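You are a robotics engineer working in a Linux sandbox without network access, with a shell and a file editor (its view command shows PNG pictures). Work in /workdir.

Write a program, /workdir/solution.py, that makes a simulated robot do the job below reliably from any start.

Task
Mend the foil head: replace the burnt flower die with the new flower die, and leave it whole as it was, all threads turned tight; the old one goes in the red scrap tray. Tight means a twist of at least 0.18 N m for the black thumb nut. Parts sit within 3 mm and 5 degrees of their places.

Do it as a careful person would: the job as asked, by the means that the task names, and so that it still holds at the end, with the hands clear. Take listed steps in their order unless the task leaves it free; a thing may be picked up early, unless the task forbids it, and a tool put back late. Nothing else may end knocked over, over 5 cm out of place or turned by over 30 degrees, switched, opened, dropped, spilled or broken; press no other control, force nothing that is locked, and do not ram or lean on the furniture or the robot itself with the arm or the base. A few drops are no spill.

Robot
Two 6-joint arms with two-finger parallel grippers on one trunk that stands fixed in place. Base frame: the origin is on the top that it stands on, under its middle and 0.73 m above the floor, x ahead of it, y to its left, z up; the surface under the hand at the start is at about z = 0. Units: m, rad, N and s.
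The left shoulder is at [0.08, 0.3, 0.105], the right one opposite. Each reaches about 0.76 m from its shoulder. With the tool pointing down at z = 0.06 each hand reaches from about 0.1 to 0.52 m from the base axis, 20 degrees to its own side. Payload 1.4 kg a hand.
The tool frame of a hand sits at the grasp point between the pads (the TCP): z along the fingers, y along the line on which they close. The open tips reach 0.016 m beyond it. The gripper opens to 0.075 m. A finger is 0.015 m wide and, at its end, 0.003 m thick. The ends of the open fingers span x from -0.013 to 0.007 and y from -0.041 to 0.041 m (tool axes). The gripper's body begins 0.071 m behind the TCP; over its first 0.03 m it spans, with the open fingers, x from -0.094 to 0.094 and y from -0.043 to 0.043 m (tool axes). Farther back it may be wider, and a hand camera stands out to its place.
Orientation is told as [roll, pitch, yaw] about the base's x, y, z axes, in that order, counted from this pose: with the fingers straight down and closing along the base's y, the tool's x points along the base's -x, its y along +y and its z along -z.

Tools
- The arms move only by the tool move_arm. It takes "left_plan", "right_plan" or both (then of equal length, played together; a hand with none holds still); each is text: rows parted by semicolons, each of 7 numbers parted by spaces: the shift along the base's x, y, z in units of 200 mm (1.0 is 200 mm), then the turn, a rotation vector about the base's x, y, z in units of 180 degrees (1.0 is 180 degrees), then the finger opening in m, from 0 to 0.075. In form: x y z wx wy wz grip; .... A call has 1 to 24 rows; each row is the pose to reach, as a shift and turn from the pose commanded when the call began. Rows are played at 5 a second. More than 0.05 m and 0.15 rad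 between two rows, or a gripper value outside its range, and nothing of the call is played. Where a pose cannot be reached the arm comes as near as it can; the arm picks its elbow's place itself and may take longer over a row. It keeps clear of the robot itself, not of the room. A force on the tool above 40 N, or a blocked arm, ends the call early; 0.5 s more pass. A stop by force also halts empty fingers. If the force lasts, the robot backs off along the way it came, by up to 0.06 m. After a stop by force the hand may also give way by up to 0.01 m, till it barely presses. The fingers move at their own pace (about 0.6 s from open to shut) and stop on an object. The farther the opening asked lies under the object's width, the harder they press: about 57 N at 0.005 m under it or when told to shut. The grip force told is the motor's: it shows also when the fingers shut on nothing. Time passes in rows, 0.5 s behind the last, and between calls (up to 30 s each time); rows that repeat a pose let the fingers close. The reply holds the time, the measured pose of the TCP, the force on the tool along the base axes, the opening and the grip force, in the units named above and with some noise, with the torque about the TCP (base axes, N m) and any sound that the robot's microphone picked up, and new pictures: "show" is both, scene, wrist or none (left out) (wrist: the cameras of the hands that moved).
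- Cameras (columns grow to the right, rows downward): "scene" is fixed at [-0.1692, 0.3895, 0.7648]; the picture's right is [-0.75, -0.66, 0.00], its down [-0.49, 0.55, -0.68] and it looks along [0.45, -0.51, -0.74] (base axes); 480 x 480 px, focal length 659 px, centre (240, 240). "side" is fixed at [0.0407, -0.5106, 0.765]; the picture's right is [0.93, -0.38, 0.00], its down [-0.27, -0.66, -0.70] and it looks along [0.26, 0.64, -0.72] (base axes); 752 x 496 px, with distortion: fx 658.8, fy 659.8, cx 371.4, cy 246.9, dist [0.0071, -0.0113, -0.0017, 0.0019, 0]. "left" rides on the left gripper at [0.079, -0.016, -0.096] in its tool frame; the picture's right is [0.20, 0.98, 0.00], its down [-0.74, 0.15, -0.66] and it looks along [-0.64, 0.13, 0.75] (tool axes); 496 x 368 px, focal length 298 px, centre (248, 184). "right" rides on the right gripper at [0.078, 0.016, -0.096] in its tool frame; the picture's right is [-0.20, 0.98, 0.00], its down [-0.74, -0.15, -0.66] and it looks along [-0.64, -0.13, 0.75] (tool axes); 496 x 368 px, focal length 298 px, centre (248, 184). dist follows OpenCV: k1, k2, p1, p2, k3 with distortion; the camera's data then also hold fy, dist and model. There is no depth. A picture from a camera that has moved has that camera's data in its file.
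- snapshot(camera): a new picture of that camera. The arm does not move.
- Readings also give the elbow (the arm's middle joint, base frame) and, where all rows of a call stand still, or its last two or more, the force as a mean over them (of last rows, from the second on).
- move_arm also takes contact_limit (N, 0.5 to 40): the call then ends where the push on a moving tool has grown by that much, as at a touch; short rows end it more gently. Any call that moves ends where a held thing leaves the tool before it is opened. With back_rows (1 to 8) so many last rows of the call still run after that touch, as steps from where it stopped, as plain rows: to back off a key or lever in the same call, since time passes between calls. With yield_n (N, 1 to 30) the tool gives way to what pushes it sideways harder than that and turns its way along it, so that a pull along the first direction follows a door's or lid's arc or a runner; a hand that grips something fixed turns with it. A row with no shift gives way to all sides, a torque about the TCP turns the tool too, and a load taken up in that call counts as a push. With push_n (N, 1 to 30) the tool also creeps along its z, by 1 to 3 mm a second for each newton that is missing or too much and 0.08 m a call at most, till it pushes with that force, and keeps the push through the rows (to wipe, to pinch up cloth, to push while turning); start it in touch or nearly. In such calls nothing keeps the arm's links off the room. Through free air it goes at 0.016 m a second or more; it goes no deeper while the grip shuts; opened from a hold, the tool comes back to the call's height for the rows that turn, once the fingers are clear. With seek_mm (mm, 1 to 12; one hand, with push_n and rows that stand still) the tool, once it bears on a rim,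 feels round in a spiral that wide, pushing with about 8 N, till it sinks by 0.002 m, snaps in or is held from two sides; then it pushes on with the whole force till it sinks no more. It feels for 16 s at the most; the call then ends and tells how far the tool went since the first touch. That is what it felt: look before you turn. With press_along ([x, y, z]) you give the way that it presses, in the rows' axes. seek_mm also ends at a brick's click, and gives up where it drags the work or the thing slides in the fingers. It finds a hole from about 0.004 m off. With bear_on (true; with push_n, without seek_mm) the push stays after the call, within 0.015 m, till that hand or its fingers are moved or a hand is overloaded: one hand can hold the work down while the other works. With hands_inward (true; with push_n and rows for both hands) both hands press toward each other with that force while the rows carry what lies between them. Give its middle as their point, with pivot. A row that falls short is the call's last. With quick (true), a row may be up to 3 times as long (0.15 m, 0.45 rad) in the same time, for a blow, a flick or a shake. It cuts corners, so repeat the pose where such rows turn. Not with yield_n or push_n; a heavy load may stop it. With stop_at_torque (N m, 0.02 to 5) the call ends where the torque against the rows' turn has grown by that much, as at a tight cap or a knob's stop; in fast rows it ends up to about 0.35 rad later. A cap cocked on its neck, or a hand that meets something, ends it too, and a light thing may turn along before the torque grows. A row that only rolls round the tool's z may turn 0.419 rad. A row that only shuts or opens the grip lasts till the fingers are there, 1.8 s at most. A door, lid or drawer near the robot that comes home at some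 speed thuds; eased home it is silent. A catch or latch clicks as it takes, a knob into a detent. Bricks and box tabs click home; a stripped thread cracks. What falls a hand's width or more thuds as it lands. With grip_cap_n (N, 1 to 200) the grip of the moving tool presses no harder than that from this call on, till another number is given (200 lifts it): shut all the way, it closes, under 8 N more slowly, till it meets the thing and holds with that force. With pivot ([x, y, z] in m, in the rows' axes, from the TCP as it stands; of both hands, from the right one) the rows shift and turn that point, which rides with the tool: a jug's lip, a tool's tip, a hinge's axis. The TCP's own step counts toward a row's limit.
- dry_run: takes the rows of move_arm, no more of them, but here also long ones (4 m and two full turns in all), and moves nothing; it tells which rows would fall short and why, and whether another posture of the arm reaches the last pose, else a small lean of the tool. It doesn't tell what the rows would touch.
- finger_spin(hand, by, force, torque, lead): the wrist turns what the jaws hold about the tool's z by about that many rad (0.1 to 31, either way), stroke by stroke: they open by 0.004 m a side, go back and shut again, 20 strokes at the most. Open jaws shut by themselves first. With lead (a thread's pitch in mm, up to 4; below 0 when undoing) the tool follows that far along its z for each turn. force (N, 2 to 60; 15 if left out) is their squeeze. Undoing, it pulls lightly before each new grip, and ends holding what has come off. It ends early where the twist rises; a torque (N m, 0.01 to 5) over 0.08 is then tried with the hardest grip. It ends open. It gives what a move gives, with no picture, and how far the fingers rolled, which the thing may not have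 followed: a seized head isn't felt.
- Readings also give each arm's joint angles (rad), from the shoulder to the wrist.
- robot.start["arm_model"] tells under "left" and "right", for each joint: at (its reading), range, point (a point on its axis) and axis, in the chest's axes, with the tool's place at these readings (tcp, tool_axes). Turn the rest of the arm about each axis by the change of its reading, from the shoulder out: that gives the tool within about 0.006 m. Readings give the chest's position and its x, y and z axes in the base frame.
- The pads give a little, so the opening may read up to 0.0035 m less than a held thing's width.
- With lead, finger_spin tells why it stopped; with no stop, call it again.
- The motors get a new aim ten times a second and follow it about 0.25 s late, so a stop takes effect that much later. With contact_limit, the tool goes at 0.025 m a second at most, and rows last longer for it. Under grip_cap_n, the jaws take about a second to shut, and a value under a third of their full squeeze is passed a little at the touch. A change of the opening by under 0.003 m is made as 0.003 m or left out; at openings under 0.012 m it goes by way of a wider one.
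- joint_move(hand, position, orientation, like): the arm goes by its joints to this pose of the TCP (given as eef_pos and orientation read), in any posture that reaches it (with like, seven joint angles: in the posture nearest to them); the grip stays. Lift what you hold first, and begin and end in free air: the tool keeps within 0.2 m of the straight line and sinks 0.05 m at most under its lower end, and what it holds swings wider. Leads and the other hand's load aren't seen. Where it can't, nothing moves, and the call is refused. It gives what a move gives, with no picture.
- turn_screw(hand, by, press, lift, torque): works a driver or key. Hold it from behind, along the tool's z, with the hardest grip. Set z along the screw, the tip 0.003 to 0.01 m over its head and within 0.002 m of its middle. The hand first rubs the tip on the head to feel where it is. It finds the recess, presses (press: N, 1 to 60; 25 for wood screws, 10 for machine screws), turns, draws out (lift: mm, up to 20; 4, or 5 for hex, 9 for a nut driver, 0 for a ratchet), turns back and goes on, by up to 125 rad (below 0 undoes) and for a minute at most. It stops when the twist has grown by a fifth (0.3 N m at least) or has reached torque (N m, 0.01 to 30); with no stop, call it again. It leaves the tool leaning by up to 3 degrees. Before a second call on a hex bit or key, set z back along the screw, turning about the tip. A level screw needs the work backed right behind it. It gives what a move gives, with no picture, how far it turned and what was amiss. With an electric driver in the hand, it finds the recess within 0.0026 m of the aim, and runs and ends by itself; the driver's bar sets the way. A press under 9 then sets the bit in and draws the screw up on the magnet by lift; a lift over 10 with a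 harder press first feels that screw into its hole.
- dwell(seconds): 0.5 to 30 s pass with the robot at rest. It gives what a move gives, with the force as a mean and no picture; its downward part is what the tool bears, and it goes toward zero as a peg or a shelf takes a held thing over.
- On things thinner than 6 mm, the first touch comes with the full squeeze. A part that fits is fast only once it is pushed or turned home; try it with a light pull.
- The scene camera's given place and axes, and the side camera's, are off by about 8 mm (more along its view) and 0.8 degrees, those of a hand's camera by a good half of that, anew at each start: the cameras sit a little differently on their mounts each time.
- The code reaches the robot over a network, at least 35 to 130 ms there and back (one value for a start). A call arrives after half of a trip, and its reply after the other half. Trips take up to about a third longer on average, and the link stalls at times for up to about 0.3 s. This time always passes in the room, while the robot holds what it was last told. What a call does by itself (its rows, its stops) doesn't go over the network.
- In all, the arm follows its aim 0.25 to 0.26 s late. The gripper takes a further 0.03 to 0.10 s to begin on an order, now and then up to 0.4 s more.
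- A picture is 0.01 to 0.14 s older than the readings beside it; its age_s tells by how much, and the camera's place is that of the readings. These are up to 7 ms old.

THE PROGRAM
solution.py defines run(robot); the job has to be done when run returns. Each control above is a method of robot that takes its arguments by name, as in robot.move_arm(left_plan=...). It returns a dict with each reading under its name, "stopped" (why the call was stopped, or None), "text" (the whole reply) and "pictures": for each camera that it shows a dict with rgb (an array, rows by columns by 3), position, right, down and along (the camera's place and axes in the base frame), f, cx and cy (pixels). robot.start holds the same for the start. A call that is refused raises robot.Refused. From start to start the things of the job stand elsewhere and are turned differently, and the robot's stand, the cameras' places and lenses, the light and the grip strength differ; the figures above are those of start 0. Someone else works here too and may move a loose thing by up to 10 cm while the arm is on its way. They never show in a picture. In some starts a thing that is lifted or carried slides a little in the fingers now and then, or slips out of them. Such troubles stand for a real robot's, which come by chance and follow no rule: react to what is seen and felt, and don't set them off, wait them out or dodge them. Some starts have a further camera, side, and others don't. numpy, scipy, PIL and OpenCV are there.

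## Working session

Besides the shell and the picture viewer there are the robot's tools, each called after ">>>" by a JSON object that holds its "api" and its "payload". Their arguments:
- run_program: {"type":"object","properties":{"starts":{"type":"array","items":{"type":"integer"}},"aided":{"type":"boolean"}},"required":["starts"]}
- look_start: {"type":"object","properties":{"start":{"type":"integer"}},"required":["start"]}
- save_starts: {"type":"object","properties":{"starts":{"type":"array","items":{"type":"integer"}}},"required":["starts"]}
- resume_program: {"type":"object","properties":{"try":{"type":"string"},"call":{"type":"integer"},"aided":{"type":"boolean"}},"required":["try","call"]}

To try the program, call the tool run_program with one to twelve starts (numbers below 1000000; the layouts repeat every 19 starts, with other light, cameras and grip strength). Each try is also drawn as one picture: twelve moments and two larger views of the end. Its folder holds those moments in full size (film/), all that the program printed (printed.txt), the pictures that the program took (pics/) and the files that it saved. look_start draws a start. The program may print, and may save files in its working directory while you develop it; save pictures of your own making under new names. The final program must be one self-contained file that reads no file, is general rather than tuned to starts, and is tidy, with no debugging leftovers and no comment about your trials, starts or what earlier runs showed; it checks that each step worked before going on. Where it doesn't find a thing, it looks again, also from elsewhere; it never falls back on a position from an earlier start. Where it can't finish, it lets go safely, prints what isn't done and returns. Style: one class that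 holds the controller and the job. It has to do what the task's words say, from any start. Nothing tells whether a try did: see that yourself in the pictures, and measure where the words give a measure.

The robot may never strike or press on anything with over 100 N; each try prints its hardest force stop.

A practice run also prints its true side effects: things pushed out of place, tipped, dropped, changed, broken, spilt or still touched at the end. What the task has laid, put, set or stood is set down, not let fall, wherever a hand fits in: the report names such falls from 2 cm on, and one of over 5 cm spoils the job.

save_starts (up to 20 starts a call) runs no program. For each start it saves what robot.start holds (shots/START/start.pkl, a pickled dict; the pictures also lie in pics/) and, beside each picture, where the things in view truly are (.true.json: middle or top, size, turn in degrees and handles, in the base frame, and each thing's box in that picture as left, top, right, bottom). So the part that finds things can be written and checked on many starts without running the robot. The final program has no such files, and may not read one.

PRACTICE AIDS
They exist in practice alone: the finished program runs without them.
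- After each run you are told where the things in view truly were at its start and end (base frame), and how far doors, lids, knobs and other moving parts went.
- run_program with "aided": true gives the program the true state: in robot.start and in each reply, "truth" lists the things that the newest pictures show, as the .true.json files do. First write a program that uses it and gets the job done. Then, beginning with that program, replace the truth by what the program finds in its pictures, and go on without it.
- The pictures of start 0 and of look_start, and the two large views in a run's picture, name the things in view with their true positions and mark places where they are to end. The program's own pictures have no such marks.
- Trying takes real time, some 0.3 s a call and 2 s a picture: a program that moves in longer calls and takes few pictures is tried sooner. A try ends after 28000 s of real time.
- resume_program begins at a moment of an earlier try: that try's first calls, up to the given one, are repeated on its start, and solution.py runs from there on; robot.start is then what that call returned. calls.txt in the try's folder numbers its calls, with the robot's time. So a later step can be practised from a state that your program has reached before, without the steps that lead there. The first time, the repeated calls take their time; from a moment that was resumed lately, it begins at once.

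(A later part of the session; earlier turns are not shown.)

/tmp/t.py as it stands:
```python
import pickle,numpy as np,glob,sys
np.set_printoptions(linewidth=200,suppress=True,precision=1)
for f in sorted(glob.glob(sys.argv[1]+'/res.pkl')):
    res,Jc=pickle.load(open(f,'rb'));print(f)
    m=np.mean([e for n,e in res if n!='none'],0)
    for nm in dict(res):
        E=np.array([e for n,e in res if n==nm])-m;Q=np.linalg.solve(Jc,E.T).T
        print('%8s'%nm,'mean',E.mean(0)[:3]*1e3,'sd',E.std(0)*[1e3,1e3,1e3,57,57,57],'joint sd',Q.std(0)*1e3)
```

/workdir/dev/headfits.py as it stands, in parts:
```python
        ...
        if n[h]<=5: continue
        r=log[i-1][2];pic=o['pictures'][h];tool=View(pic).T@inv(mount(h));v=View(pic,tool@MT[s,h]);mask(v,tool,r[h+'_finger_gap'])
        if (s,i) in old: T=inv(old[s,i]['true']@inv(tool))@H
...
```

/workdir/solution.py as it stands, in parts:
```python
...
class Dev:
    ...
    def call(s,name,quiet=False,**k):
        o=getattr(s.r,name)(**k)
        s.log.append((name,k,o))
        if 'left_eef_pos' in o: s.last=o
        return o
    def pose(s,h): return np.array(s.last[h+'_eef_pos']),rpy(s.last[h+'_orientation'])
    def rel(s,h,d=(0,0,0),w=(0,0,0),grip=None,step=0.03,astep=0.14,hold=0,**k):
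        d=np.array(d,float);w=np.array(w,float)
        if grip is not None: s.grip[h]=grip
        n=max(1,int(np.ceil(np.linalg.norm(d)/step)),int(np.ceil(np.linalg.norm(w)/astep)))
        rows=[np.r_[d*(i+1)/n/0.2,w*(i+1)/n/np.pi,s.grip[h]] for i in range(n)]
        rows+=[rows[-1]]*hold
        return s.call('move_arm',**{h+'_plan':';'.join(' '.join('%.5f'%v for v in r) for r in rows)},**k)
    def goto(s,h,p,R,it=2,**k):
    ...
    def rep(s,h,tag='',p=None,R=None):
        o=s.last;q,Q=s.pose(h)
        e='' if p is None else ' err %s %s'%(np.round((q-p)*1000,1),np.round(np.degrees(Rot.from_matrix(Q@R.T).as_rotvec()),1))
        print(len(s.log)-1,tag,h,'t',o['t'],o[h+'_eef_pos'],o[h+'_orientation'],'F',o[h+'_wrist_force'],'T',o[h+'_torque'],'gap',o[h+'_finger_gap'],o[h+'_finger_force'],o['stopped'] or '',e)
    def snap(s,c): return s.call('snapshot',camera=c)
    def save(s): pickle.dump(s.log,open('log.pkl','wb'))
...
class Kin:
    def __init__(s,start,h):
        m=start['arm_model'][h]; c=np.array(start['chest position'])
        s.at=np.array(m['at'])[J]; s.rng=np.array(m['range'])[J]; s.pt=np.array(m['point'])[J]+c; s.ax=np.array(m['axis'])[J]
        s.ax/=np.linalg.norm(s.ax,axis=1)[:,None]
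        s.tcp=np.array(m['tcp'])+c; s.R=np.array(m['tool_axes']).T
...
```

```bash
cd /workdir; python3 /tmp/t.py 'runs/005*'
```

```text
runs/005_start9/res.pkl
    none mean [-1.  -0.  -0.6] sd [2.3 1.8 3.1 0.7 0.6 0.5] joint sd [ 5.3 13.3 17.  12.1 12.  11.1]
   a3_10 mean [ 0.4  0.1 -0.1] sd [0.8 0.5 0.5 0.2 0.1 0.1] joint sd [1.7 2.5 2.9 2.1 3.3 2.5]
   a2_10 mean [-0.  -0.   0.5] sd [0.8 0.8 0.7 0.3 0.2 0.2] joint sd [1.5 2.6 3.6 4.2 4.9 3.1]
   a3_16 mean [-0.2 -0.2 -0.1] sd [0.9 0.5 0.5 0.2 0.2 0.1] joint sd [1.4 2.1 2.6 2.2 3.  2.1]
 a2.5_20 mean [ 0.5  0.3 -0.2] sd [0.7 0.6 0.4 0.2 0.1 0.1] joint sd [1.6 2.8 2.9 2.  3.8 2.2]
   d2_10 mean [-0.5 -0.  -0. ] sd [0.4 0.5 0.6 0.1 0.1 0.1] joint sd [2.2 3.  3.4 2.6 1.1 3. ]
  d1.6_6 mean [-0.2 -0.1 -0.1] sd [0.8 0.6 0.4 0.1 0.1 0.1] joint sd [1.6 3.4 3.9 2.  2.3 2.3]
```

```bash
mkdir -p /workdir/src && cd /workdir && cat > src/a_geom.py <<'E'
"""Mend the foil head: swap the burnt flower die for the new one and build the head up again."""
import itertools
from types import SimpleNamespace as Record

import cv2
import numpy as np
from numpy.linalg import inv, norm
from scipy.spatial.transform import Rotation

MM = 1e-3
UP = np.array([0.0, 0.0, 1.0])
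FINGERS_DOWN = np.diag([-1.0, 1.0, -1.0])
SIDE = {"left": 1, "right": -1}


# ---------------------------------------------------------------- poses (4 x 4 matrices)

def frame(axes=np.eye(3), place=(0, 0, 0)):
    pose = np.eye(4)
    pose[:3, :3], pose[:3, 3] = axes, place
    return pose


def turn(vector):
    return cv2.Rodrigues(np.asarray(vector, float))[0]


def flat(place, yaw=0.0):
    return frame(turn(UP * yaw), place)


def pointing_down(place, yaw=0.0):
    return frame(turn(UP * yaw) @ FINGERS_DOWN, place)


def apply(pose, points):
    return np.asarray(points) @ pose[:3, :3].T + pose[:3, 3]


def nudge(pose, step):
    """Shift a pose and turn it about its own origin, both along the base axes."""
    return frame(turn(step[3:]) @ pose[:3, :3], pose[:3, 3] + step[:3])


def raised(pose, by):
    return frame(pose[:3, :3], pose[:3, 3] + UP * by)


def at_height(pose, z):
    return raised(pose, z - pose[2, 3])


def offset(to, start):
    """The step with which nudge takes start to to."""
    return np.r_[to[:3, 3] - start[:3, 3], Rotation.from_matrix(to[:3, :3] @ start[:3, :3].T).as_rotvec()]


def yaw_of(pose):
    return np.arctan2(-pose[0, 1], pose[1, 1])


def tilt_of(pose):
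    return np.arccos(np.clip(pose[2, 2], -1, 1))


def wrap(angle, period=2 * np.pi):
    return (angle + period / 2) % period - period / 2


def spread(across, height, tilt, yaw):
    """Standard deviations of a pose, given in mm and degrees."""
    return np.r_[np.array([across, across, height]) * MM, np.radians([tilt, tilt, yaw])]


# ---------------------------------------------------------------- edge models (sizes in mm)

def shape(points=(), tangents=(), boxes=(), drums=()):
    """Points on a thing's edges with their directions, and the boxes and upright drums that hide them."""
    return Record(points=np.reshape(points, (-1, 3)), tangents=np.reshape(tangents, (-1, 3)),
                  boxes=np.reshape(boxes, (-1, 2, 3)), drums=np.reshape(drums, (-1, 5)))


def join(*shapes):
    return shape(*(np.concatenate(field) for field in zip(*(vars(s).values() for s in shapes))))


def moved(model, x, y, z):
    by = np.array([x, y, z]) * MM
    return shape(model.points + by, model.tangents, model.boxes + by, model.drums + (by[0], by[1], 0, by[2], by[2]))


def line(a, b, pitch=2.0):
    a, b = np.array(a, float), np.array(b, float)
    count = max(1, int(norm(b - a) / pitch))
    return shape((a + np.outer((np.arange(count) + 0.5) / count, b - a)) * MM, [(b - a) / norm(b - a)] * count)


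def rectangle(x, y, z, pitch=2.0):
    corners = [(x, y, z), (-x, y, z), (-x, -y, z), (x, -y, z)]
    return join(*(line(corners[i - 1], corners[i], pitch) for i in range(4)))


def ring(radius, z, pitch=2.0):
    angle = np.linspace(0, 2 * np.pi, max(12, int(2 * np.pi * radius / pitch)), endpoint=False)
    cos, sin = np.cos(angle), np.sin(angle)
    return shape(np.c_[radius * cos, radius * sin, z + 0 * cos] * MM, np.c_[-sin, cos, 0 * cos])


def block(x, y, foot, top, window=0, pitch=2.0):
    edges = [rectangle(x, y, foot, pitch), rectangle(x, y, top, pitch)]
    if top - foot > 7:
        edges += [line((a, b, foot + 1), (a, b, top - 1), pitch) for a in (x, -x) for b in (y, -y)]
    pieces = [(-x, -y, x, y)]
    if window:
        edges += [rectangle(window, window, top, pitch), rectangle(window, window, foot, pitch)]
        pieces = [(-x, -y, -window, y), (window, -y, x, y), (-x, -y, x, -window), (-x, window, x, y)]
    boxes = [[(a + 0.15, b + 0.15, foot + 0.05), (c - 0.15, d - 0.15, top - 0.15)] for a, b, c, d in pieces]
    return join(shape(boxes=np.array(boxes) * MM), *edges)


def drum(radius, foot, top, pitch=2.0):
    return join(shape(drums=np.array([0, 0, radius, foot, top]) * MM), ring(radius, foot, pitch), ring(radius, top, pitch))


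def hidden(model, eye, points):
    """Which points the model's body hides from the eye (all in the model's frame)."""
    sight = eye - points
    sight = np.where(abs(sight) < 1e-9, 1e-9, sight)
    out = np.zeros(len(points), bool)
    for low, high in model.boxes:
        a, b = (low - points) / sight, (high - points) / sight
        out |= np.maximum(np.minimum(a, b).max(1), 0) < np.minimum(np.maximum(a, b).min(1), 1)
    for x, y, radius, foot, top in model.drums:
        a, b = (foot + 0.05 * MM - points[:, 2]) / sight[:, 2], (top - 0.2 * MM - points[:, 2]) / sight[:, 2]
        enter, leave = np.maximum(np.minimum(a, b), 0), np.minimum(np.maximum(a, b), 1)
        start, way = points[:, :2] - (x, y), sight[:, :2]
        nearest = np.clip(-(start * way).sum(1) / (way ** 2).sum(1), enter, leave)
        out |= (enter < leave) & (norm(start + nearest[:, None] * way, axis=1) < radius - 0.2 * MM)
    return out


def outline(model, eye):
    """The edge points and drum contours that the eye can see."""
    points, tangents = [model.points], [model.tangents]
    for x, y, radius, foot, top in model.drums:
        way = eye[:2] - (x, y)
        if norm(way) > 2 * radius:
            z = np.arange(foot + MM, top, 1.5 * MM)
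            for angle in np.arctan2(way[1], way[0]) + np.array([1, -1]) * np.arccos(radius / norm(way)):
                points.append(np.c_[0 * z + x + radius * np.cos(angle), 0 * z + y + radius * np.sin(angle), z])
                tangents.append(np.tile(UP, (len(z), 1)))
    points, tangents = np.vstack(points), np.vstack(tangents)
    seen = ~hidden(model, eye, points)
    return points[seen], tangents[seen]


E
cat > src/b_models.py <<'E'
STUD = 64
BASE = join(block(105, 36, -0.4, 4.2, pitch=3), block(84, 28, 5, 24, pitch=3),
            *(moved(ring(4, 5), x, y, 0) for x in (96, -96) for y in (26.5, -26.5)))
FRAME = block(82, 29, 0, 10, window=17, pitch=3)
GUIDE = block(78, 26, 0, 10, window=20, pitch=3)
NUT = join(drum(12.6, 10, 22), drum(7, 0, 10), ring(4.2, 22))
DIE = join(block(21, 21, 0, 6), block(16, 16, 6, 31))


def fingers(gap, eye):
    """The contour of the two fingers in the tool frame, as the hand's camera sees it."""
    edges = []
    for side in (1, -1):
        tip, far_tip, back, bend, knee, far_root = np.array(
            [(5.7, -0.19, 16.06), (-6.53, -0.26, 15), (6.27, 2.61, 16.93), (6.4, 7.57, -10.94),
             (6.38, 24.62, -51.89), (-63.03, 2.87, -48.52)]) * (1, side, 1) + (0, side * gap / MM / 2, 0)
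        pieces = [(back, bend, 0.02, 0.88, 2), (bend, knee, 0.1, 0.87, 2), (tip, back, 0.15, 0.85, 0.6)]
        if eye[1] * side < gap / 2 - 0.004:
            pieces += [(far_tip, far_root, 0.02, 0.76, 3), (tip, far_tip, 0.1, 0.9, 1.8)]
        edges += [line(a + (b - a) * start, a + (b - a) * end, pitch) for a, b, start, end, pitch in pieces]
    return join(*edges)


def gripper_hulls(gap):
    """Convex pieces, in the tool frame, that cover the gripper in its own camera's picture."""
    end = [(7.5, -1, 17.5), (-8, -1, 16.5), (7.5, 3.8, 18), (-8, 3.8, 16.5)]
    bend = [(7.5, -1, -10), (-32, -1, -10), (7.5, 8.5, -10), (-32, 8.5, -10)]
    root = [(9, 0, -70), (-82, 0, -68), (8, 26, -50), (-50, 26, -50), (8, 26, -70)]
    body = [(x, y, z) for x, z in ((9, -57), (20, -72), (-70, -62)) for y in (90, -90)]
    return [(np.array(piece) * MM + (0, gap / 2, 0)) * (1, side, 1)
            for piece in (end + bend, bend + root) for side in (1, -1)] + [np.array(body) * MM]


E
cat > src/c_vision.py <<'E'
# ---------------------------------------------------------------- pictures

def camera_pose(picture):
    axes = np.array([picture["right"], picture["down"], picture["along"]], float).T
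    return frame(Rotation.from_matrix(axes).as_matrix(), picture["position"])


def make_view(picture, pose):
    """A picture without distortion, its colour gradients and the pose that its camera is taken to have."""
    rgb = np.ascontiguousarray(picture["rgb"][..., :3])
    focal = np.array([picture["f"], picture.get("fy", picture["f"])], float)
    centre = np.array([picture["cx"], picture["cy"]]) - 0.5
    if picture.get("dist") is not None:
        lens = np.array([[focal[0], 0, centre[0]], [0, focal[1], centre[1]], [0, 0, 1]])
        rgb = cv2.undistort(rgb, lens, np.array(picture["dist"], float))
    tone = cv2.GaussianBlur(np.sqrt(rgb.astype(np.float32) + 6), (0, 0), 0.6)
    return Record(rgb=rgb, pose=pose, focal=focal, centre=centre, size=np.array(rgb.shape[1::-1]),
                  du=cv2.Scharr(tone, -1, 1, 0) / 32, dv=cv2.Scharr(tone, -1, 0, 1) / 32,
                  open=np.ones(rgb.shape[:2], np.uint8), maps=None)


def project(view, points):
    local = (np.asarray(points) - view.pose[:3, 3]) @ view.pose[:3, :3]
    return local[..., :2] / np.maximum(local[..., 2:], 0.01) * view.focal + view.centre


def ray(view, pixels):
    slope = (np.asarray(pixels, float) - view.centre) / view.focal
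    return np.concatenate([slope, np.ones(slope.shape[:-1] + (1,))], -1) @ view.pose[:3, :3].T


def on_level(view, pixels, z):
    way = ray(view, pixels)
    return view.pose[:3, 3] + way * (z - view.pose[2, 3]) / np.minimum(way[..., 2:], -1e-3)


def cover(view, points):
    """Leave the hull of these points out of all later measuring."""
    hull = cv2.convexHull(np.clip(project(view, points), -5000, 5000).round().astype(np.int32))
    cv2.fillConvexPoly(view.open, hull, 0)
    cv2.polylines(view.open, [hull], True, 0, 3)


def in_sight(view, pixels):
    index = np.clip(pixels, 0, view.size - 1).round().astype(int)
    return (pixels > 2).all(-1) & (pixels < view.size - 3).all(-1) & (view.open[index[..., 1], index[..., 0]] > 0)


def visible_edges(view, model, pose, others=(), whole=False):
    """The model's edge points in the base frame, their pixels and their normals in the picture."""
    points, tangents = outline(model, apply(inv(pose), view.pose[:3, 3]))
    points, tangents = apply(pose, points), tangents @ pose[:3, :3].T
    pixels = project(view, points)
    keep = in_sight(view, pixels) | whole
    for other, place in others:
        keep &= ~hidden(other, apply(inv(place), view.pose[:3, 3]), apply(inv(place), points))
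    along = project(view, points + tangents * 1e-4) - pixels
    along /= norm(along, axis=1, keepdims=True) + 1e-12
    return points[keep], pixels[keep], (along[:, ::-1] * (1, -1))[keep]


def firmness(contrast):
    contrast = np.maximum(contrast, 0)
    return contrast ** 2 / (contrast ** 2 + 0.35 ** 2)


def crossings(view, pixels, normals, reach):
    """Where picture edges cross each normal (in pixels from its point), and how firm they are."""
    steps = np.arange(-reach, reach + 0.01, 0.5)
    du = dv = 0
    for aside in (-1.2, 0, 1.2):
        spots = (pixels + aside * normals[:, ::-1] * (1, -1))[:, None] + normals[:, None] * steps[:, None]
        du = du + cv2.remap(view.du, spots.astype(np.float32), None, cv2.INTER_LINEAR) / 3
        dv = dv + cv2.remap(view.dv, spots.astype(np.float32), None, cv2.INTER_LINEAR) / 3
    nu, nv = normals[:, None, :1], normals[:, None, 1:]
    across = norm(du * nu + dv * nv, axis=-1)
    contrast = (across - norm(du * nv - dv * nu, axis=-1))[:, 1:-1]
    before, here, after = across[:, :-2], across[:, 1:-1], across[:, 2:]
    peak = (here > before) & (here >= after)
    places = steps[1:-1] + peak * 0.25 * (before - after) / np.minimum(before - 2 * here + after, -1e-6)
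    return places, peak * firmness(contrast) * (1 + 0.1 * np.clip(contrast, 0, 3))


def fit(view, model, pose, doubt, others=(), widths=(4, 2.5, 1.5, 1, 0.8), expected=None):
    """Pull a model onto the picture's edges. The match is the share of its edge points that found one."""
    expected = pose if expected is None else expected
    stiffness = np.diag(doubt ** -2.0)
    for width in widths:
        points, pixels, normals = visible_edges(view, model, pose, others)
        if len(points) < 12:
            return Record(pose=pose, match=0.0, count=0, information=np.zeros((6, 6)))
        places, firm = crossings(view, pixels, normals, np.ceil(2.5 * width) + 1)
        local = apply(inv(pose), points)
        for _ in range(3):
            points = apply(pose, local)
            now = project(view, points)
            miss = places - ((now - pixels) * normals).sum(1)[:, None]
            votes = firm * np.exp(-0.5 * (miss / width) ** 2)
            total = votes.sum(1)
            weight = total / (total + 0.4) / (2 * max(width, 1) ** 2)
            slope = np.stack([((project(view, points + 1e-5 * axis) - now) * normals).sum(1) / 1e-5
                              for axis in np.eye(3)], 1)
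            slope = np.hstack([slope, np.cross(points - pose[:3, 3], slope)])
            information = slope.T @ (slope * weight[:, None])
            pull = 1.3 * slope.T @ (weight * (votes * miss).sum(1) / (total + 1e-9))
            pose = nudge(pose, np.linalg.solve(information + stiffness, pull - stiffness @ offset(pose, expected)))
    return Record(pose=pose, match=np.minimum(votes.max(1), 1).mean(), count=len(points), information=information)


def edge_maps(view):
    """For twelve directions, how much more of an edge each pixel is than its surroundings."""
    if view.maps is None:
        maps = []
        for angle in np.arange(12) * np.pi / 12:
            cos, sin = np.float32(np.cos(angle)), np.float32(np.sin(angle))
            edge = firmness(norm(view.du * cos + view.dv * sin, axis=-1) - 1.5 * norm(view.du * sin - view.dv * cos, axis=-1))
            edge = cv2.GaussianBlur(edge, (0, 0), 1.2)
            maps.append((edge - 0.7 * cv2.blur(edge, (15, 15))) * view.open)
        view.maps = np.pad(np.array(maps), ((0, 0), (1, 1), (1, 1)))
    return view.maps


def search(view, model, guesses, reach, doubt, others=(), level=False, tries=5):
    """Slide each guessed pose over the picture by up to reach pixels, fit the best ones and give the best fit.

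    With level the guesses keep their height, else their distance from the camera."""
    maps, steps, eye = edge_maps(view), np.arange(-reach, reach + 1, 2, dtype=int), view.pose[:3, 3]
    found = []
    for pose in guesses:
        _, pixels, normals = visible_edges(view, model, pose, whole=True)
        every = max(1, len(pixels) // 200)
        pixels, normals = pixels[::every].round().astype(int) + 1, normals[::every]
        layer = np.round(np.arctan2(normals[:, 1], normals[:, 0]) * 12 / np.pi).astype(int) % 12
        u, v = (np.clip(pixels[:, [i]] + steps, 0, view.size[i] + 1) for i in (0, 1))
        score = maps[layer[:, None, None], v[:, :, None], u[:, None, :]].mean(0)
        row, column = np.unravel_index(score.argmax(), score.shape)
        middle = apply(pose, model.points.mean(0))
        pixel = project(view, middle) + (steps[column], steps[row])
        way = ray(view, pixel)
        place = on_level(view, pixel, middle[2]) if level else eye + way * norm(middle - eye) / norm(way)
        found.append((score.max(), frame(pose[:3, :3], pose[:3, 3] + place - middle)))
    found.sort(key=lambda item: -item[0])
    return max((fit(view, model, pose, doubt, others) for _, pose in found[:tries]),
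               key=lambda result: result.match * result.count ** 0.3)


def scatter(pose, doubt, count):
    draws = np.random.default_rng(0).normal(size=(count - 1, 6))
    return [pose] + [nudge(pose, draw * doubt) for draw in draws]


E
cat > src/d_kin.py <<'E'
# ---------------------------------------------------------------- the arm's geometry

JOINTS = [0, 1, 3, 4, 5, 6]
DEAD_BAND = np.array([7, 17, 17, 12, 13, 20]) * 1e-3       # rad by which friction holds each joint back
SAG = np.array([0, 30, -42, 48, 0, 0]) * 1e-3              # rad by which the links hang off their readings
JOINT_DOUBT = np.array([20, 20, 25, 35, 30, 50]) * 1e-3


def make_chain(start, hand):
    model = start["arm_model"][hand]
    chest = frame(np.array(start["chest axes"], float).T, start["chest position"])
    axes = np.array(model["axis"])[JOINTS] @ chest[:3, :3].T
    tool = frame(Rotation.from_matrix(np.array(model["tool_axes"]).T).as_matrix(), model["tcp"])
    return Record(rest=np.array(model["at"])[JOINTS], limits=np.array(model["range"])[JOINTS] + (0.04, -0.04),
                  points=apply(chest, np.array(model["point"])[JOINTS]), tool=chest @ tool,
                  axes=axes / norm(axes, axis=1, keepdims=True))


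def forward(chain, joints):
    """The tool's pose and the Jacobian at these joint angles."""
    link, axes, points = np.eye(4), [], []
    for axis, point, angle in zip(chain.axes, chain.points, joints - chain.rest):
        axes.append(link[:3, :3] @ axis)
        points.append(apply(link, point))
        rotation = turn(axis * angle)
        link = link @ frame(rotation, point - rotation @ point)
    tool = link @ chain.tool
    return tool, np.vstack([np.cross(axes, tool[:3, 3] - np.array(points)).T, np.transpose(axes)])


def solve(chain, pose):
    """Joint angles for a pose, or as near as the limits allow; the place goes before the direction."""
    joints, scale = chain.rest.copy(), np.array([1, 1, 1, 0.03, 0.03, 0.03])
    way = pose[:2, 3] - chain.points[0, :2]
    joints[0] = np.arctan2(way[1], way[0]) * chain.axes[0, 2]
    joints[5] = wrap(yaw_of(pose) - np.arctan2(way[1], way[0])) * chain.axes[5, 2]
    for _ in range(40):
        joints = np.clip(joints, *chain.limits.T)
        tool, jacobian = forward(chain, joints)
        miss, free = offset(pose, tool), np.ones(6)
        for _ in range(2):
            slope = jacobian * scale[:, None] * free
            step = np.linalg.solve(slope.T @ slope + 1e-6 * np.eye(6), slope.T @ (miss * scale))
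            free = free * ~((joints <= chain.limits[:, 0]) & (step < 0) | (joints >= chain.limits[:, 1]) & (step > 0))
        if abs(step).max() < 2e-4:
            break
        joints = joints + step * min(1, 0.3 / abs(step).max())
    return Record(joints=joints, jacobian=jacobian, tool=tool, short=norm(miss[:3]), lean=norm(miss[3:]))


def shiver(jacobian):
    """The tool's step when all joints turn by their dead band, in the senses that move the tool least."""
    steps = [jacobian @ (DEAD_BAND * (1, *signs)) for signs in itertools.product((1, -1), repeat=5)]
    return min(steps, key=lambda step: norm(step * (1, 1, 1, 0.15, 0.15, 0.15)))


E
cat > dev/ctl.py <<'E'
class Job:
    def __init__(self, robot):
        self.robot, self.reading = robot, robot.start
        self.arms = {}
        for hand in SIDE:
            self.arms[hand] = Record(chain=make_chain(robot.start, hand), command=self.read_pose(hand), grip=0.075,
                                     mount=None, nominal=None, sightings=[], weights=None, held=None, hold=None)
        self.parts = {}
        self.head = None

    def read_pose(self, hand):
        axes = Rotation.from_euler("xyz", self.reading[hand + "_orientation"]).as_matrix() @ FINGERS_DOWN
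        return frame(axes, self.reading[hand + "_eef_pos"])

    def gap(self, hand):
        return self.reading[hand + "_finger_gap"]

    def call(self, control, **arguments):
        reply = getattr(self.robot, control)(**arguments)
        if "left_eef_pos" in reply:
            self.reading = reply
        return reply

    # ---- calibration
    def basis(self, hand, pose):
        jacobian = solve(self.arms[hand].chain, pose).jacobian
        mount = np.kron(np.diag([0.001, 0.005]), pose[:3, :3])
        return jacobian @ SAG, np.hstack([jacobian * JOINT_DOUBT, mount, np.eye(6)[:, :3] * (0.012, 0.012, 0.002)])

    @staticmethod
    def kernel(a, b):
        apart = norm(offset(a.pose, b.pose) * (1, 1, 1, 0.08, 0.08, 0.08)) / 0.07
        return a.basis @ b.basis.T + np.diag(spread(1.0, 1.0, 0.3, 0.3) ** 2) * np.exp(-0.5 * apart ** 2)

    def error(self, hand, pose):
        arm = self.arms[hand]
        mean, basis = self.basis(hand, pose)
        here = Record(pose=pose, basis=basis)
        return mean + sum(self.kernel(here, s) @ w for s, w in zip(arm.sightings, arm.weights if arm.sightings else ()))

    def learn(self, hand, read, true, doubt):
        arm = self.arms[hand]
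        mean, basis = self.basis(hand, read)
        arm.sightings = arm.sightings[-24:] + [Record(pose=read, basis=basis, miss=offset(true, read) - mean, doubt=doubt)]
        table = np.block([[self.kernel(a, b) + (a.doubt if a is b else 0) for b in arm.sightings] for a in arm.sightings])
        arm.weights = np.linalg.solve(table, np.concatenate([s.miss for s in arm.sightings])).reshape(-1, 6)

    def believed(self, hand, read=None):
        read = self.read_pose(hand) if read is None else read
        return nudge(read, self.error(hand, read))

    def command_for(self, hand, pose):
        command = pose
        for _ in range(2):
            command = nudge(pose, -self.error(hand, command))
        return command

    # ---- motion
    def play(self, hand, poses, **options):
        arm = self.arms[hand]
        for first in range(0, len(poses), 24):
            rows = [np.r_[offset(pose, arm.command) / (0.2, 0.2, 0.2, np.pi, np.pi, np.pi), arm.grip] for pose in poses[first:first + 24]]
            plan = ";".join(" ".join(f"{value:.5f}" for value in row) for row in rows)
            reply = self.call("move_arm", **{hand + "_plan": plan}, **options)
            if reply["stopped"] or "out of reach" in reply["text"] or "push_n" in options:
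                arm.command = self.read_pose(hand)
                return False
            arm.command = poses[first + len(rows) - 1]
        return True

    def path(self, hand, start, end, pace=0.03):
        step = offset(end, start)
        count = max(1, int(np.ceil(max(norm(step[:3]) / pace, norm(step[3:]) / 0.13))))
        poses = []
        for i in range(1, count + 1):
            pose = nudge(start, step * i / count)
            posture = solve(self.arms[hand].chain, pose)
            poses.append(pose if posture.lean < 0.002 and posture.short < 0.0005 else posture.tool)
        return poses

    def fade(self, hand, pose):
        step = shiver(solve(self.arms[hand].chain, pose).jacobian)
        sizes = np.linspace(2.0, 0.7, 8) * (-1) ** np.arange(8)
        return [nudge(pose, step * size) for size in np.repeat(sizes, 2)] + [pose]

    def move(self, hand, pose, settle=False, pace=0.03, **options):
        arm = self.arms[hand]
        poses = self.path(hand, arm.command, self.command_for(hand, pose), pace)
        if settle:
            poses += self.fade(hand, poses[-1])
        done = self.play(hand, poses, **options)
        if settle and done:
            arm.command = self.read_pose(hand)
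        return done

    def travel(self, hand, pose, height=0.11, settle=False):
        arm = self.arms[hand]
        here = self.believed(hand, arm.command)
        stops = [at_height(here, max(height, here[2, 3])), at_height(pose, max(height, pose[2, 3])), pose]
        poses = [arm.command]
        for stop in stops:
            poses += self.path(hand, poses[-1], self.command_for(hand, stop))
        if settle:
            poses += self.fade(hand, poses[-1])
        done = self.play(hand, poses[1:])
        if settle and done:
            arm.command = self.read_pose(hand)
        return done

    def set_grip(self, hand, opening, **options):
        arm = self.arms[hand]
        arm.grip = opening
        self.play(hand, [arm.command] * 2, **options)

    # ---- seeing
    def calibrate_camera(self, hand):
        arm = self.arms[hand]
        picture = self.call("snapshot", camera=hand)["pictures"][hand]
        arm.nominal = inv(self.read_pose(hand)) @ camera_pose(picture)
        view = make_view(picture, arm.nominal)
        model = fingers(self.gap(hand), arm.nominal[:3, 3])
        found = search(view, model, scatter(np.eye(4), spread(4.5, 4.5, 0, 0), 60), 30, spread(5, 5, 0.3, 0.3))
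        arm.mount = inv(found.pose) @ arm.nominal
        self.note('mount', hand, found.match, offset(arm.mount, arm.nominal)[:3] / MM)

    def look(self, hand):
        arm = self.arms[hand]
        picture = self.call("snapshot", camera=hand)["pictures"][hand]
        read = camera_pose(picture) @ inv(arm.nominal)
        tool = self.believed(hand, read)
        view = make_view(picture, tool @ arm.mount)
        view.read, view.tool, view.hand = read, tool, hand
        for hull in gripper_hulls(self.gap(hand)):
            cover(view, apply(tool, hull))
        return view

    def head_model(self):
        return join(BASE, *(moved(p.model, *p.seat) for p in self.parts.values() if p.where == "head"))

    def sight_head(self, hand):
        arm = self.arms[hand]
        view = self.look(hand)
        others = [(arm.held.model, view.tool @ arm.hold)] if arm.held else []
        model = self.head_model()
        found = fit(view, model, self.head, spread(5, 5, 2, 2), others) if arm.sightings else None
        if not found or found.match < 0.55:
            found = search(view, model, scatter(self.head, spread(0, 7, 2.3, 3), 40), 60, spread(20, 20, 5, 5), others)
        true = self.head @ inv(found.pose) @ view.tool
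        self.note('head', hand, found.match, found.count, offset(true, view.tool) * (1e3, 1e3, 1e3, 57, 57, 57))
        self.show(view, [(model, found.pose)] + others)
        if found.match > 0.5:
            lever = np.eye(6)
            lever[:3, 3:] = np.cross(np.eye(3), found.pose[:3, 3] - view.tool[:3, 3])
            doubt = lever @ inv(found.information + np.diag(spread(20, 20, 5, 5) ** -2)) @ lever.T * 4 + np.diag(spread(0.5, 0.4, 0.15, 0.15) ** 2)
            self.learn(hand, view.read, true, doubt)
        return found

E
cat > dev/hooks.py <<'E'


# ======== development hooks
import pickle, traceback, time as _time
def draw(view,items,sc=2,gamma=.7):
    im=cv2.resize((255*(view.rgb/255.)**gamma).astype(np.uint8),None,fx=sc,fy=sc,interpolation=cv2.INTER_CUBIC)
    for j,(m,T) in enumerate(items):
        _,uv,_=visible_edges(view,m,T,[it for i,it in enumerate(items) if i!=j])
        for u,v in (uv+.5)*sc-.5: cv2.circle(im,(int(round(u*4)),int(round(v*4))),3,[(0,255,0),(255,0,255),(0,255,255)][j%3],-1,cv2.LINE_AA,2)
    return im
class Dev(Job):
    def __init__(s,robot):
        s.log=[('start',{},robot.start)];s.out=open('notes.txt','w');super().__init__(robot)
    def call(s,control,**k):
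        o=super().call(control,**k);s.log.append((control,k,o))
        if control!='snapshot':
            h=k.get('hand') or ('left' if 'left_plan' in k else 'right')
            extra=[l for l in o['text'].split('\n') if not l.startswith(('left_','right_','chest','t:')) and 'joints allow' not in l]
            if extra or o['stopped']: s.note('  !',control,h,o['stopped'],extra)
        return o
    def note(s,*a):
        def f(x):
            if isinstance(x,np.ndarray): return '['+' '.join('%.1f'%v for v in x.ravel())+']'
            return '%.3g'%x if isinstance(x,(float,np.floating)) else str(x)
        print(len(s.log)-1,*map(f,a),file=s.out,flush=True)
    def state(s,h,tag=''):
        r=s.reading;T=s.believed(h)
        s.note(tag,h,'t',int(r['t']),T[:3,3]*1e3,'yaw',np.degrees(yaw_of(T)),'tilt',np.degrees(T[:2,2]),'F',np.array(r[h+'_wrist_force']),'gap',r[h+'_finger_gap']*1e3,r[h+'_finger_force'])
    def show(s,view,items):
        cv2.imwrite('v%03d.jpg'%(len(s.log)-1),draw(view,items)[...,::-1])
    def true(s,name):
        for n,k,o in s.log[::-1]:
            l=[t for t in o.get('truth') or [] if name in t['name'] and 'centre' in t]
            if l: return l
        return []
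    def tell(s,name):
        s.note('   truth',[(t['centre'],t['yaw'],t['tilt']) for t in s.true(name)])
    def save(s): pickle.dump(s.log,open('log.pkl','wb'))
E
cat > dev/e4.py <<'E'
def run(robot):
    d=Dev(robot)
    try:
        c=d.true('guide')[0]['centre'];d.head=flat((c[0],c[1],0),np.pi/2)
        for n,m,seat in (('old',DIE,(0,0,16)),('frame',FRAME,(0,0,24)),('guide',GUIDE,(0,0,34)),('nutA',NUT,(-64,0,44)),('nutB',NUT,(64,0,44))):
            d.parts[n]=Record(model=m,seat=seat,where='head')
        h='right'
        d.move(h,pointing_down((.28,-.3,.14)));d.calibrate_camera(h)
        for n,y,spot in (('nutA',-.064,(.2,-.3)),('nutB',.064,(.25,-.3))):
            nut=np.array([c[0],c[1]+y,0]);yaw=np.arctan2(nut[1]+.3,nut[0]-.06)
            d.set_grip(h,.05)
            d.travel(h,pointing_down(nut+(0,0,.115),yaw),settle=True);d.sight_head(h)
            d.move(h,pointing_down(nut+(0,0,.09),yaw),settle=True);d.sight_head(h);d.state(h)
            d.move(h,pointing_down(nut+(0,0,.066),yaw),settle=True);d.sight_head(h);d.state(h)
            d.set_grip(h,0.0);d.state(h,'shut');d.sight_head(h);d.tell('nut')
            for i in range(6):
                o=d.call('finger_spin',hand=h,by=-12.566,lead=-1.25);d.arms[h].command=d.read_pose(h);d.state(h,'spun');d.look(h);d.tell('nut')
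                if o[h+'_finger_force']>3: break
            else: return
            d.arms[h].grip=0.0
            d.move(h,at_height(d.believed(h),.11));d.look(h);d.tell('nut');d.state(h)
            d.parts[n].where='table'
            d.travel(h,pointing_down((*spot,.05),0),settle=True);d.look(h);d.tell('nut');d.state(h)
            d.move(h,pointing_down((*spot,.018),0),pace=.004);d.look(h);d.tell('nut');d.state(h)
            d.arms[h].command=d.read_pose(h)
            d.set_grip(h,.05);d.move(h,at_height(d.believed(h),.06));d.look(h);d.tell('nut')
    finally: d.save()
E
cat src/[a-d]_*.py dev/ctl.py dev/hooks.py dev/e4.py > solution.py
```

```text
(no output)
```

>>> {"api": "run_program", "payload": {"starts": [2], "aided": true}}

```text
start 2: the program ran to its end; ended at 264 s after 50 calls; force stops 4, the hardest at 40 N; side effects: dh guide is still touched; picture: runs/006_start2/film.png
truly, at the start (base frame, m): new flower die middle [0.174, -0.173, 0.016], turned -73.0 degrees; black die frame middle [0.31, -0.08, 0.029], turned -90.0 degrees; silver foil guide middle [0.31, -0.08, 0.04], turned -90.0 degrees; black thumb nut middle [0.31, -0.016, 0.055], turned -90.0 degrees; black thumb nut middle [0.31, -0.144, 0.055], turned -90.0 degrees; burnt flower die middle [0.31, -0.08, 0.032], turned -90.0 degrees; scrap top [0.167, 0.102, 0.004], turned -86.0 degrees; foil head leaflet middle [0.545, -0.065, 0.133], turned -91.0 degrees; red scrap tray middle [0.167, 0.102, 0.015], turned -86.0 degrees; white mouth seal middle [0.35, -0.645, 0.006], turned 90.0 degrees; orange shoulder ring middle [0.255, -0.665, 0.007], turned 90.0 degrees
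truly, at the end (base frame, m): new flower die middle [0.174, -0.173, 0.016], turned -73.0 degrees; black die frame middle [0.31, -0.08, 0.029], turned -90.0 degrees; silver foil guide middle [0.31, -0.081, 0.04], turned -90.0 degrees; black thumb nut middle [0.31, -0.016, 0.055], turned -88.0 degrees; black thumb nut middle [0.31, -0.144, 0.055], turned -8.0 degrees; burnt flower die middle [0.31, -0.081, 0.032], turned -90.0 degrees; scrap top [0.167, 0.102, 0.004], turned -86.0 degrees; red scrap tray middle [0.167, 0.102, 0.015], turned -86.0 degrees; foil head leaflet middle [0.545, -0.065, 0.133], turned -91.0 degrees
```

```bash
cd /workdir; cut -c1-330 runs/006*/notes.txt
```

```text
2 mount right 0.981 [-14.1 3.2 4.2]
6 head right 0.777 893 [1.7 -2.2 -1.0 0.7 -0.0 4.1]
8 head right 0.783 853 [-0.1 -0.7 -0.4 0.2 0.0 -0.0]
8  right t 13 [310.8 -144.1 89.1] yaw 31.8 tilt [-0.1 -0.0] F [0.2 0.5 0.1] gap 50.2 0.1
10 head right 0.788 766 [-0.6 -0.1 -0.1 0.0 -0.0 0.0]
10  right t 18 [308.7 -144.5 66.1] yaw 32.3 tilt [0.1 0.0] F [-1.9 0.1 -0.6] gap 50.2 0
11 shut right t 19 [308.7 -144.4 66.1] yaw 32.3 tilt [0.2 0.1] F [-1.1 0.0 1.0] gap 25.1 54.1
12 head right 0.79 746 [-0.3 -0.2 0.0 0.0 -0.1 -0.1]
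12    truth [([0.31, -0.016, 0.055], -90.0, 0), ([0.31, -0.144, 0.055], -90.0, 0)]
13   ! finger_spin right None ['fingers rolled: -2.95', 'strokes: 4']
13 spun right t 83 [310.9 -143.7 67.2] yaw 148 tilt [0.1 -0.5] F [-0.2 0.7 0.5] gap 74.9 0.1
14    truth [([0.31, -0.016, 0.055], -90.0, 0), ([0.31, -0.144, 0.056], 74.0, 0)]
15   ! finger_spin right the arm has no room for the strokes ['fingers rolled: -0.052', 'strokes: 3', 'stopped: the arm has no room for the strokes']
15 spun right t 115 [306.6 -141.0 63.3] yaw 161 tilt [-0.4 -1.2] F [3.5 1.2 0.8] gap 25.5 14.8
16    truth [([0.31, -0.016, 0.055], -90.0, 0), ([0.31, -0.144, 0.056], 74.0, 0)]
18    truth [([0.31, -0.016, 0.055], -90.0, 0), ([0.31, -0.144, 0.056], 75.0, 0)]
18  right t 116 [306.0 -142.0 65.4] yaw 161 tilt [-1.9 -2.4] F [1.7 -5.3 -33.5] gap 25.1 52.4
19   ! move_arm right stopped in row 13 (right hand): the force on the tool passed its limit at 40 N (the readings are from after the stop); the commanded pose is now the measured one ['stops so far: 1, the hardest at 40 N', 'stopped in row 13 (right hand): the force on the tool passed its limit at 40 N (the readings are from af
20    truth [([0.31, -0.016, 0.055], -90.0, 0), ([0.31, -0.144, 0.055], 16.0, 0)]
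20  right t 120 [308.5 -143.1 68.3] yaw 95.4 tilt [4.0 12.4] F [-0.3 -0.9 -0.1] gap 25.5 54.6
21   ! move_arm right None ['stops so far: 1, the hardest at 40 N']
22   ! move_arm right None ["right hand out of reach, approached as far as the arm can: row 13 (row 13: the arm would meet the robot's body; short by 0.003 m and 0.035 rad)", 'stops so far: 1, the hardest at 40 N']
23    truth [([0.31, -0.016, 0.055], -90.0, 0), ([0.31, -0.144, 0.055], -32.0, 0)]
23  right t 128 [307.1 -155.4 64.5] yaw 41.1 tilt [16.3 26.6] F [5.2 35.0 1.7] gap 25.8 54.1
24   ! move_arm right stopped in row 1 (right hand): the force on the tool passed its limit at 40 N (the readings are from after the stop); the commanded pose is now the measured one ['stops so far: 2, the hardest at 40 N', 'stopped in row 1 (right hand): the force on the tool passed its limit at 40 N (the readings are from afte
25   ! move_arm right None ['stops so far: 2, the hardest at 40 N']
26    truth [([0.31, -0.016, 0.055], -90.0, 0), ([0.31, -0.144, 0.055], -8.0, 0)]
27   ! move_arm right None ['stops so far: 2, the hardest at 40 N']
28   ! move_arm right None ['stops so far: 2, the hardest at 40 N']
29   ! move_arm right None ['stops so far: 2, the hardest at 40 N']
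30 head right 0.816 163 [4.2 -1.2 1.3 0.5 0.2 0.2]
31   ! move_arm right None ['stops so far: 2, the hardest at 40 N']
32 head right 0.791 409 [0.0 0.1 -0.1 0.3 0.3 0.2]
32  right t 142 [310.2 -16.6 92.0] yaw 48.6 tilt [0.1 0.2] F [-1.0 -1.5 -0.3] gap 50.2 0
33   ! move_arm right None ['stops so far: 2, the hardest at 40 N']
34 head right 0.739 402 [-0.0 -0.5 -0.1 -0.0 0.0 -0.0]
34  right t 147 [309.6 -16.4 66.2] yaw 49 tilt [0.1 -0.0] F [-2.1 -1.6 -1.1] gap 50.2 0
35   ! move_arm right None ['stops so far: 2, the hardest at 40 N']
35 shut right t 148 [309.6 -16.3 66.2] yaw 49 tilt [0.1 -0.0] F [-2.9 -2.8 0.0] gap 24.3 54.4
36 head right 0.759 355 [-0.2 -0.1 -0.1 -0.1 -0.1 -0.0]
36    truth [([0.31, -0.016, 0.055], -90.0, 0), ([0.31, -0.144, 0.055], -8.0, 0)]
37   ! finger_spin right None ['stops so far: 2, the hardest at 40 N', 'fingers rolled: -1.92', 'strokes: 5']
37 spun right t 229 [310.2 -7.4 63.6] yaw 175 tilt [0.6 0.5] F [-1.0 0.5 -0.8] gap 74.9 0
38    truth [([0.31, -0.016, 0.055], 12.0, 0), ([0.31, -0.144, 0.055], -8.0, 0)]
39   ! finger_spin right the grip shut on nothing ['stops so far: 2, the hardest at 40 N', 'fingers rolled: 0.0', 'strokes: 0', 'stopped: the grip shut on nothing']
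39 spun right t 248 [307.7 -12.9 62.0] yaw 175 tilt [-0.2 -1.2] F [0.4 2.0 0.0] gap 26.2 11.9
40    truth [([0.31, -0.016, 0.055], 11.0, 0), ([0.31, -0.144, 0.055], -8.0, 0)]
41   ! move_arm right None ['stops so far: 2, the hardest at 40 N']
42    truth [([0.31, -0.016, 0.055], 10.0, 0), ([0.31, -0.144, 0.055], -8.0, 0)]
42  right t 249 [306.7 -13.7 64.4] yaw 175 tilt [-2.5 -2.2] F [-0.3 -6.6 -28.0] gap 24.3 54.2
43   ! move_arm right stopped in row 12 (right hand): the force on the tool passed its limit at 40 N (the readings are from after the stop); the commanded pose is now the measured one ['stops so far: 3, the hardest at 40 N', 'stopped in row 12 (right hand): the force on the tool passed its limit at 40 N (the readings are from af
44    truth [([0.31, -0.016, 0.055], -47.0, 0), ([0.31, -0.144, 0.055], -8.0, 0)]
44  right t 252 [309.7 -15.0 66.2] yaw 118 tilt [-0.3 17.4] F [-0.5 -1.1 -1.8] gap 25.5 54.5
45   ! move_arm right None ['stops so far: 3, the hardest at 40 N']
46   ! move_arm right stopped in row 15 (right hand): the force on the tool passed its limit at 40 N (the readings are from after the stop); the commanded pose is now the measured one ['stops so far: 4, the hardest at 40 N', 'stopped in row 15 (right hand): the force on the tool passed its limit at 40 N (the readings are from af
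47    truth [([0.31, -0.016, 0.055], -88.0, 0), ([0.31, -0.144, 0.055], -8.0, 0)]
47  right t 261 [312.5 -19.7 65.4] yaw 76.4 tilt [6.8 34.2] F [-1.3 -0.9 3.3] gap 24.3 53.6
48   ! move_arm right None ['stops so far: 4, the hardest at 40 N']
49   ! move_arm right None ['stops so far: 4, the hardest at 40 N']
50    truth [([0.31, -0.016, 0.055], -88.0, 0), ([0.31, -0.144, 0.055], -8.0, 0)]
```

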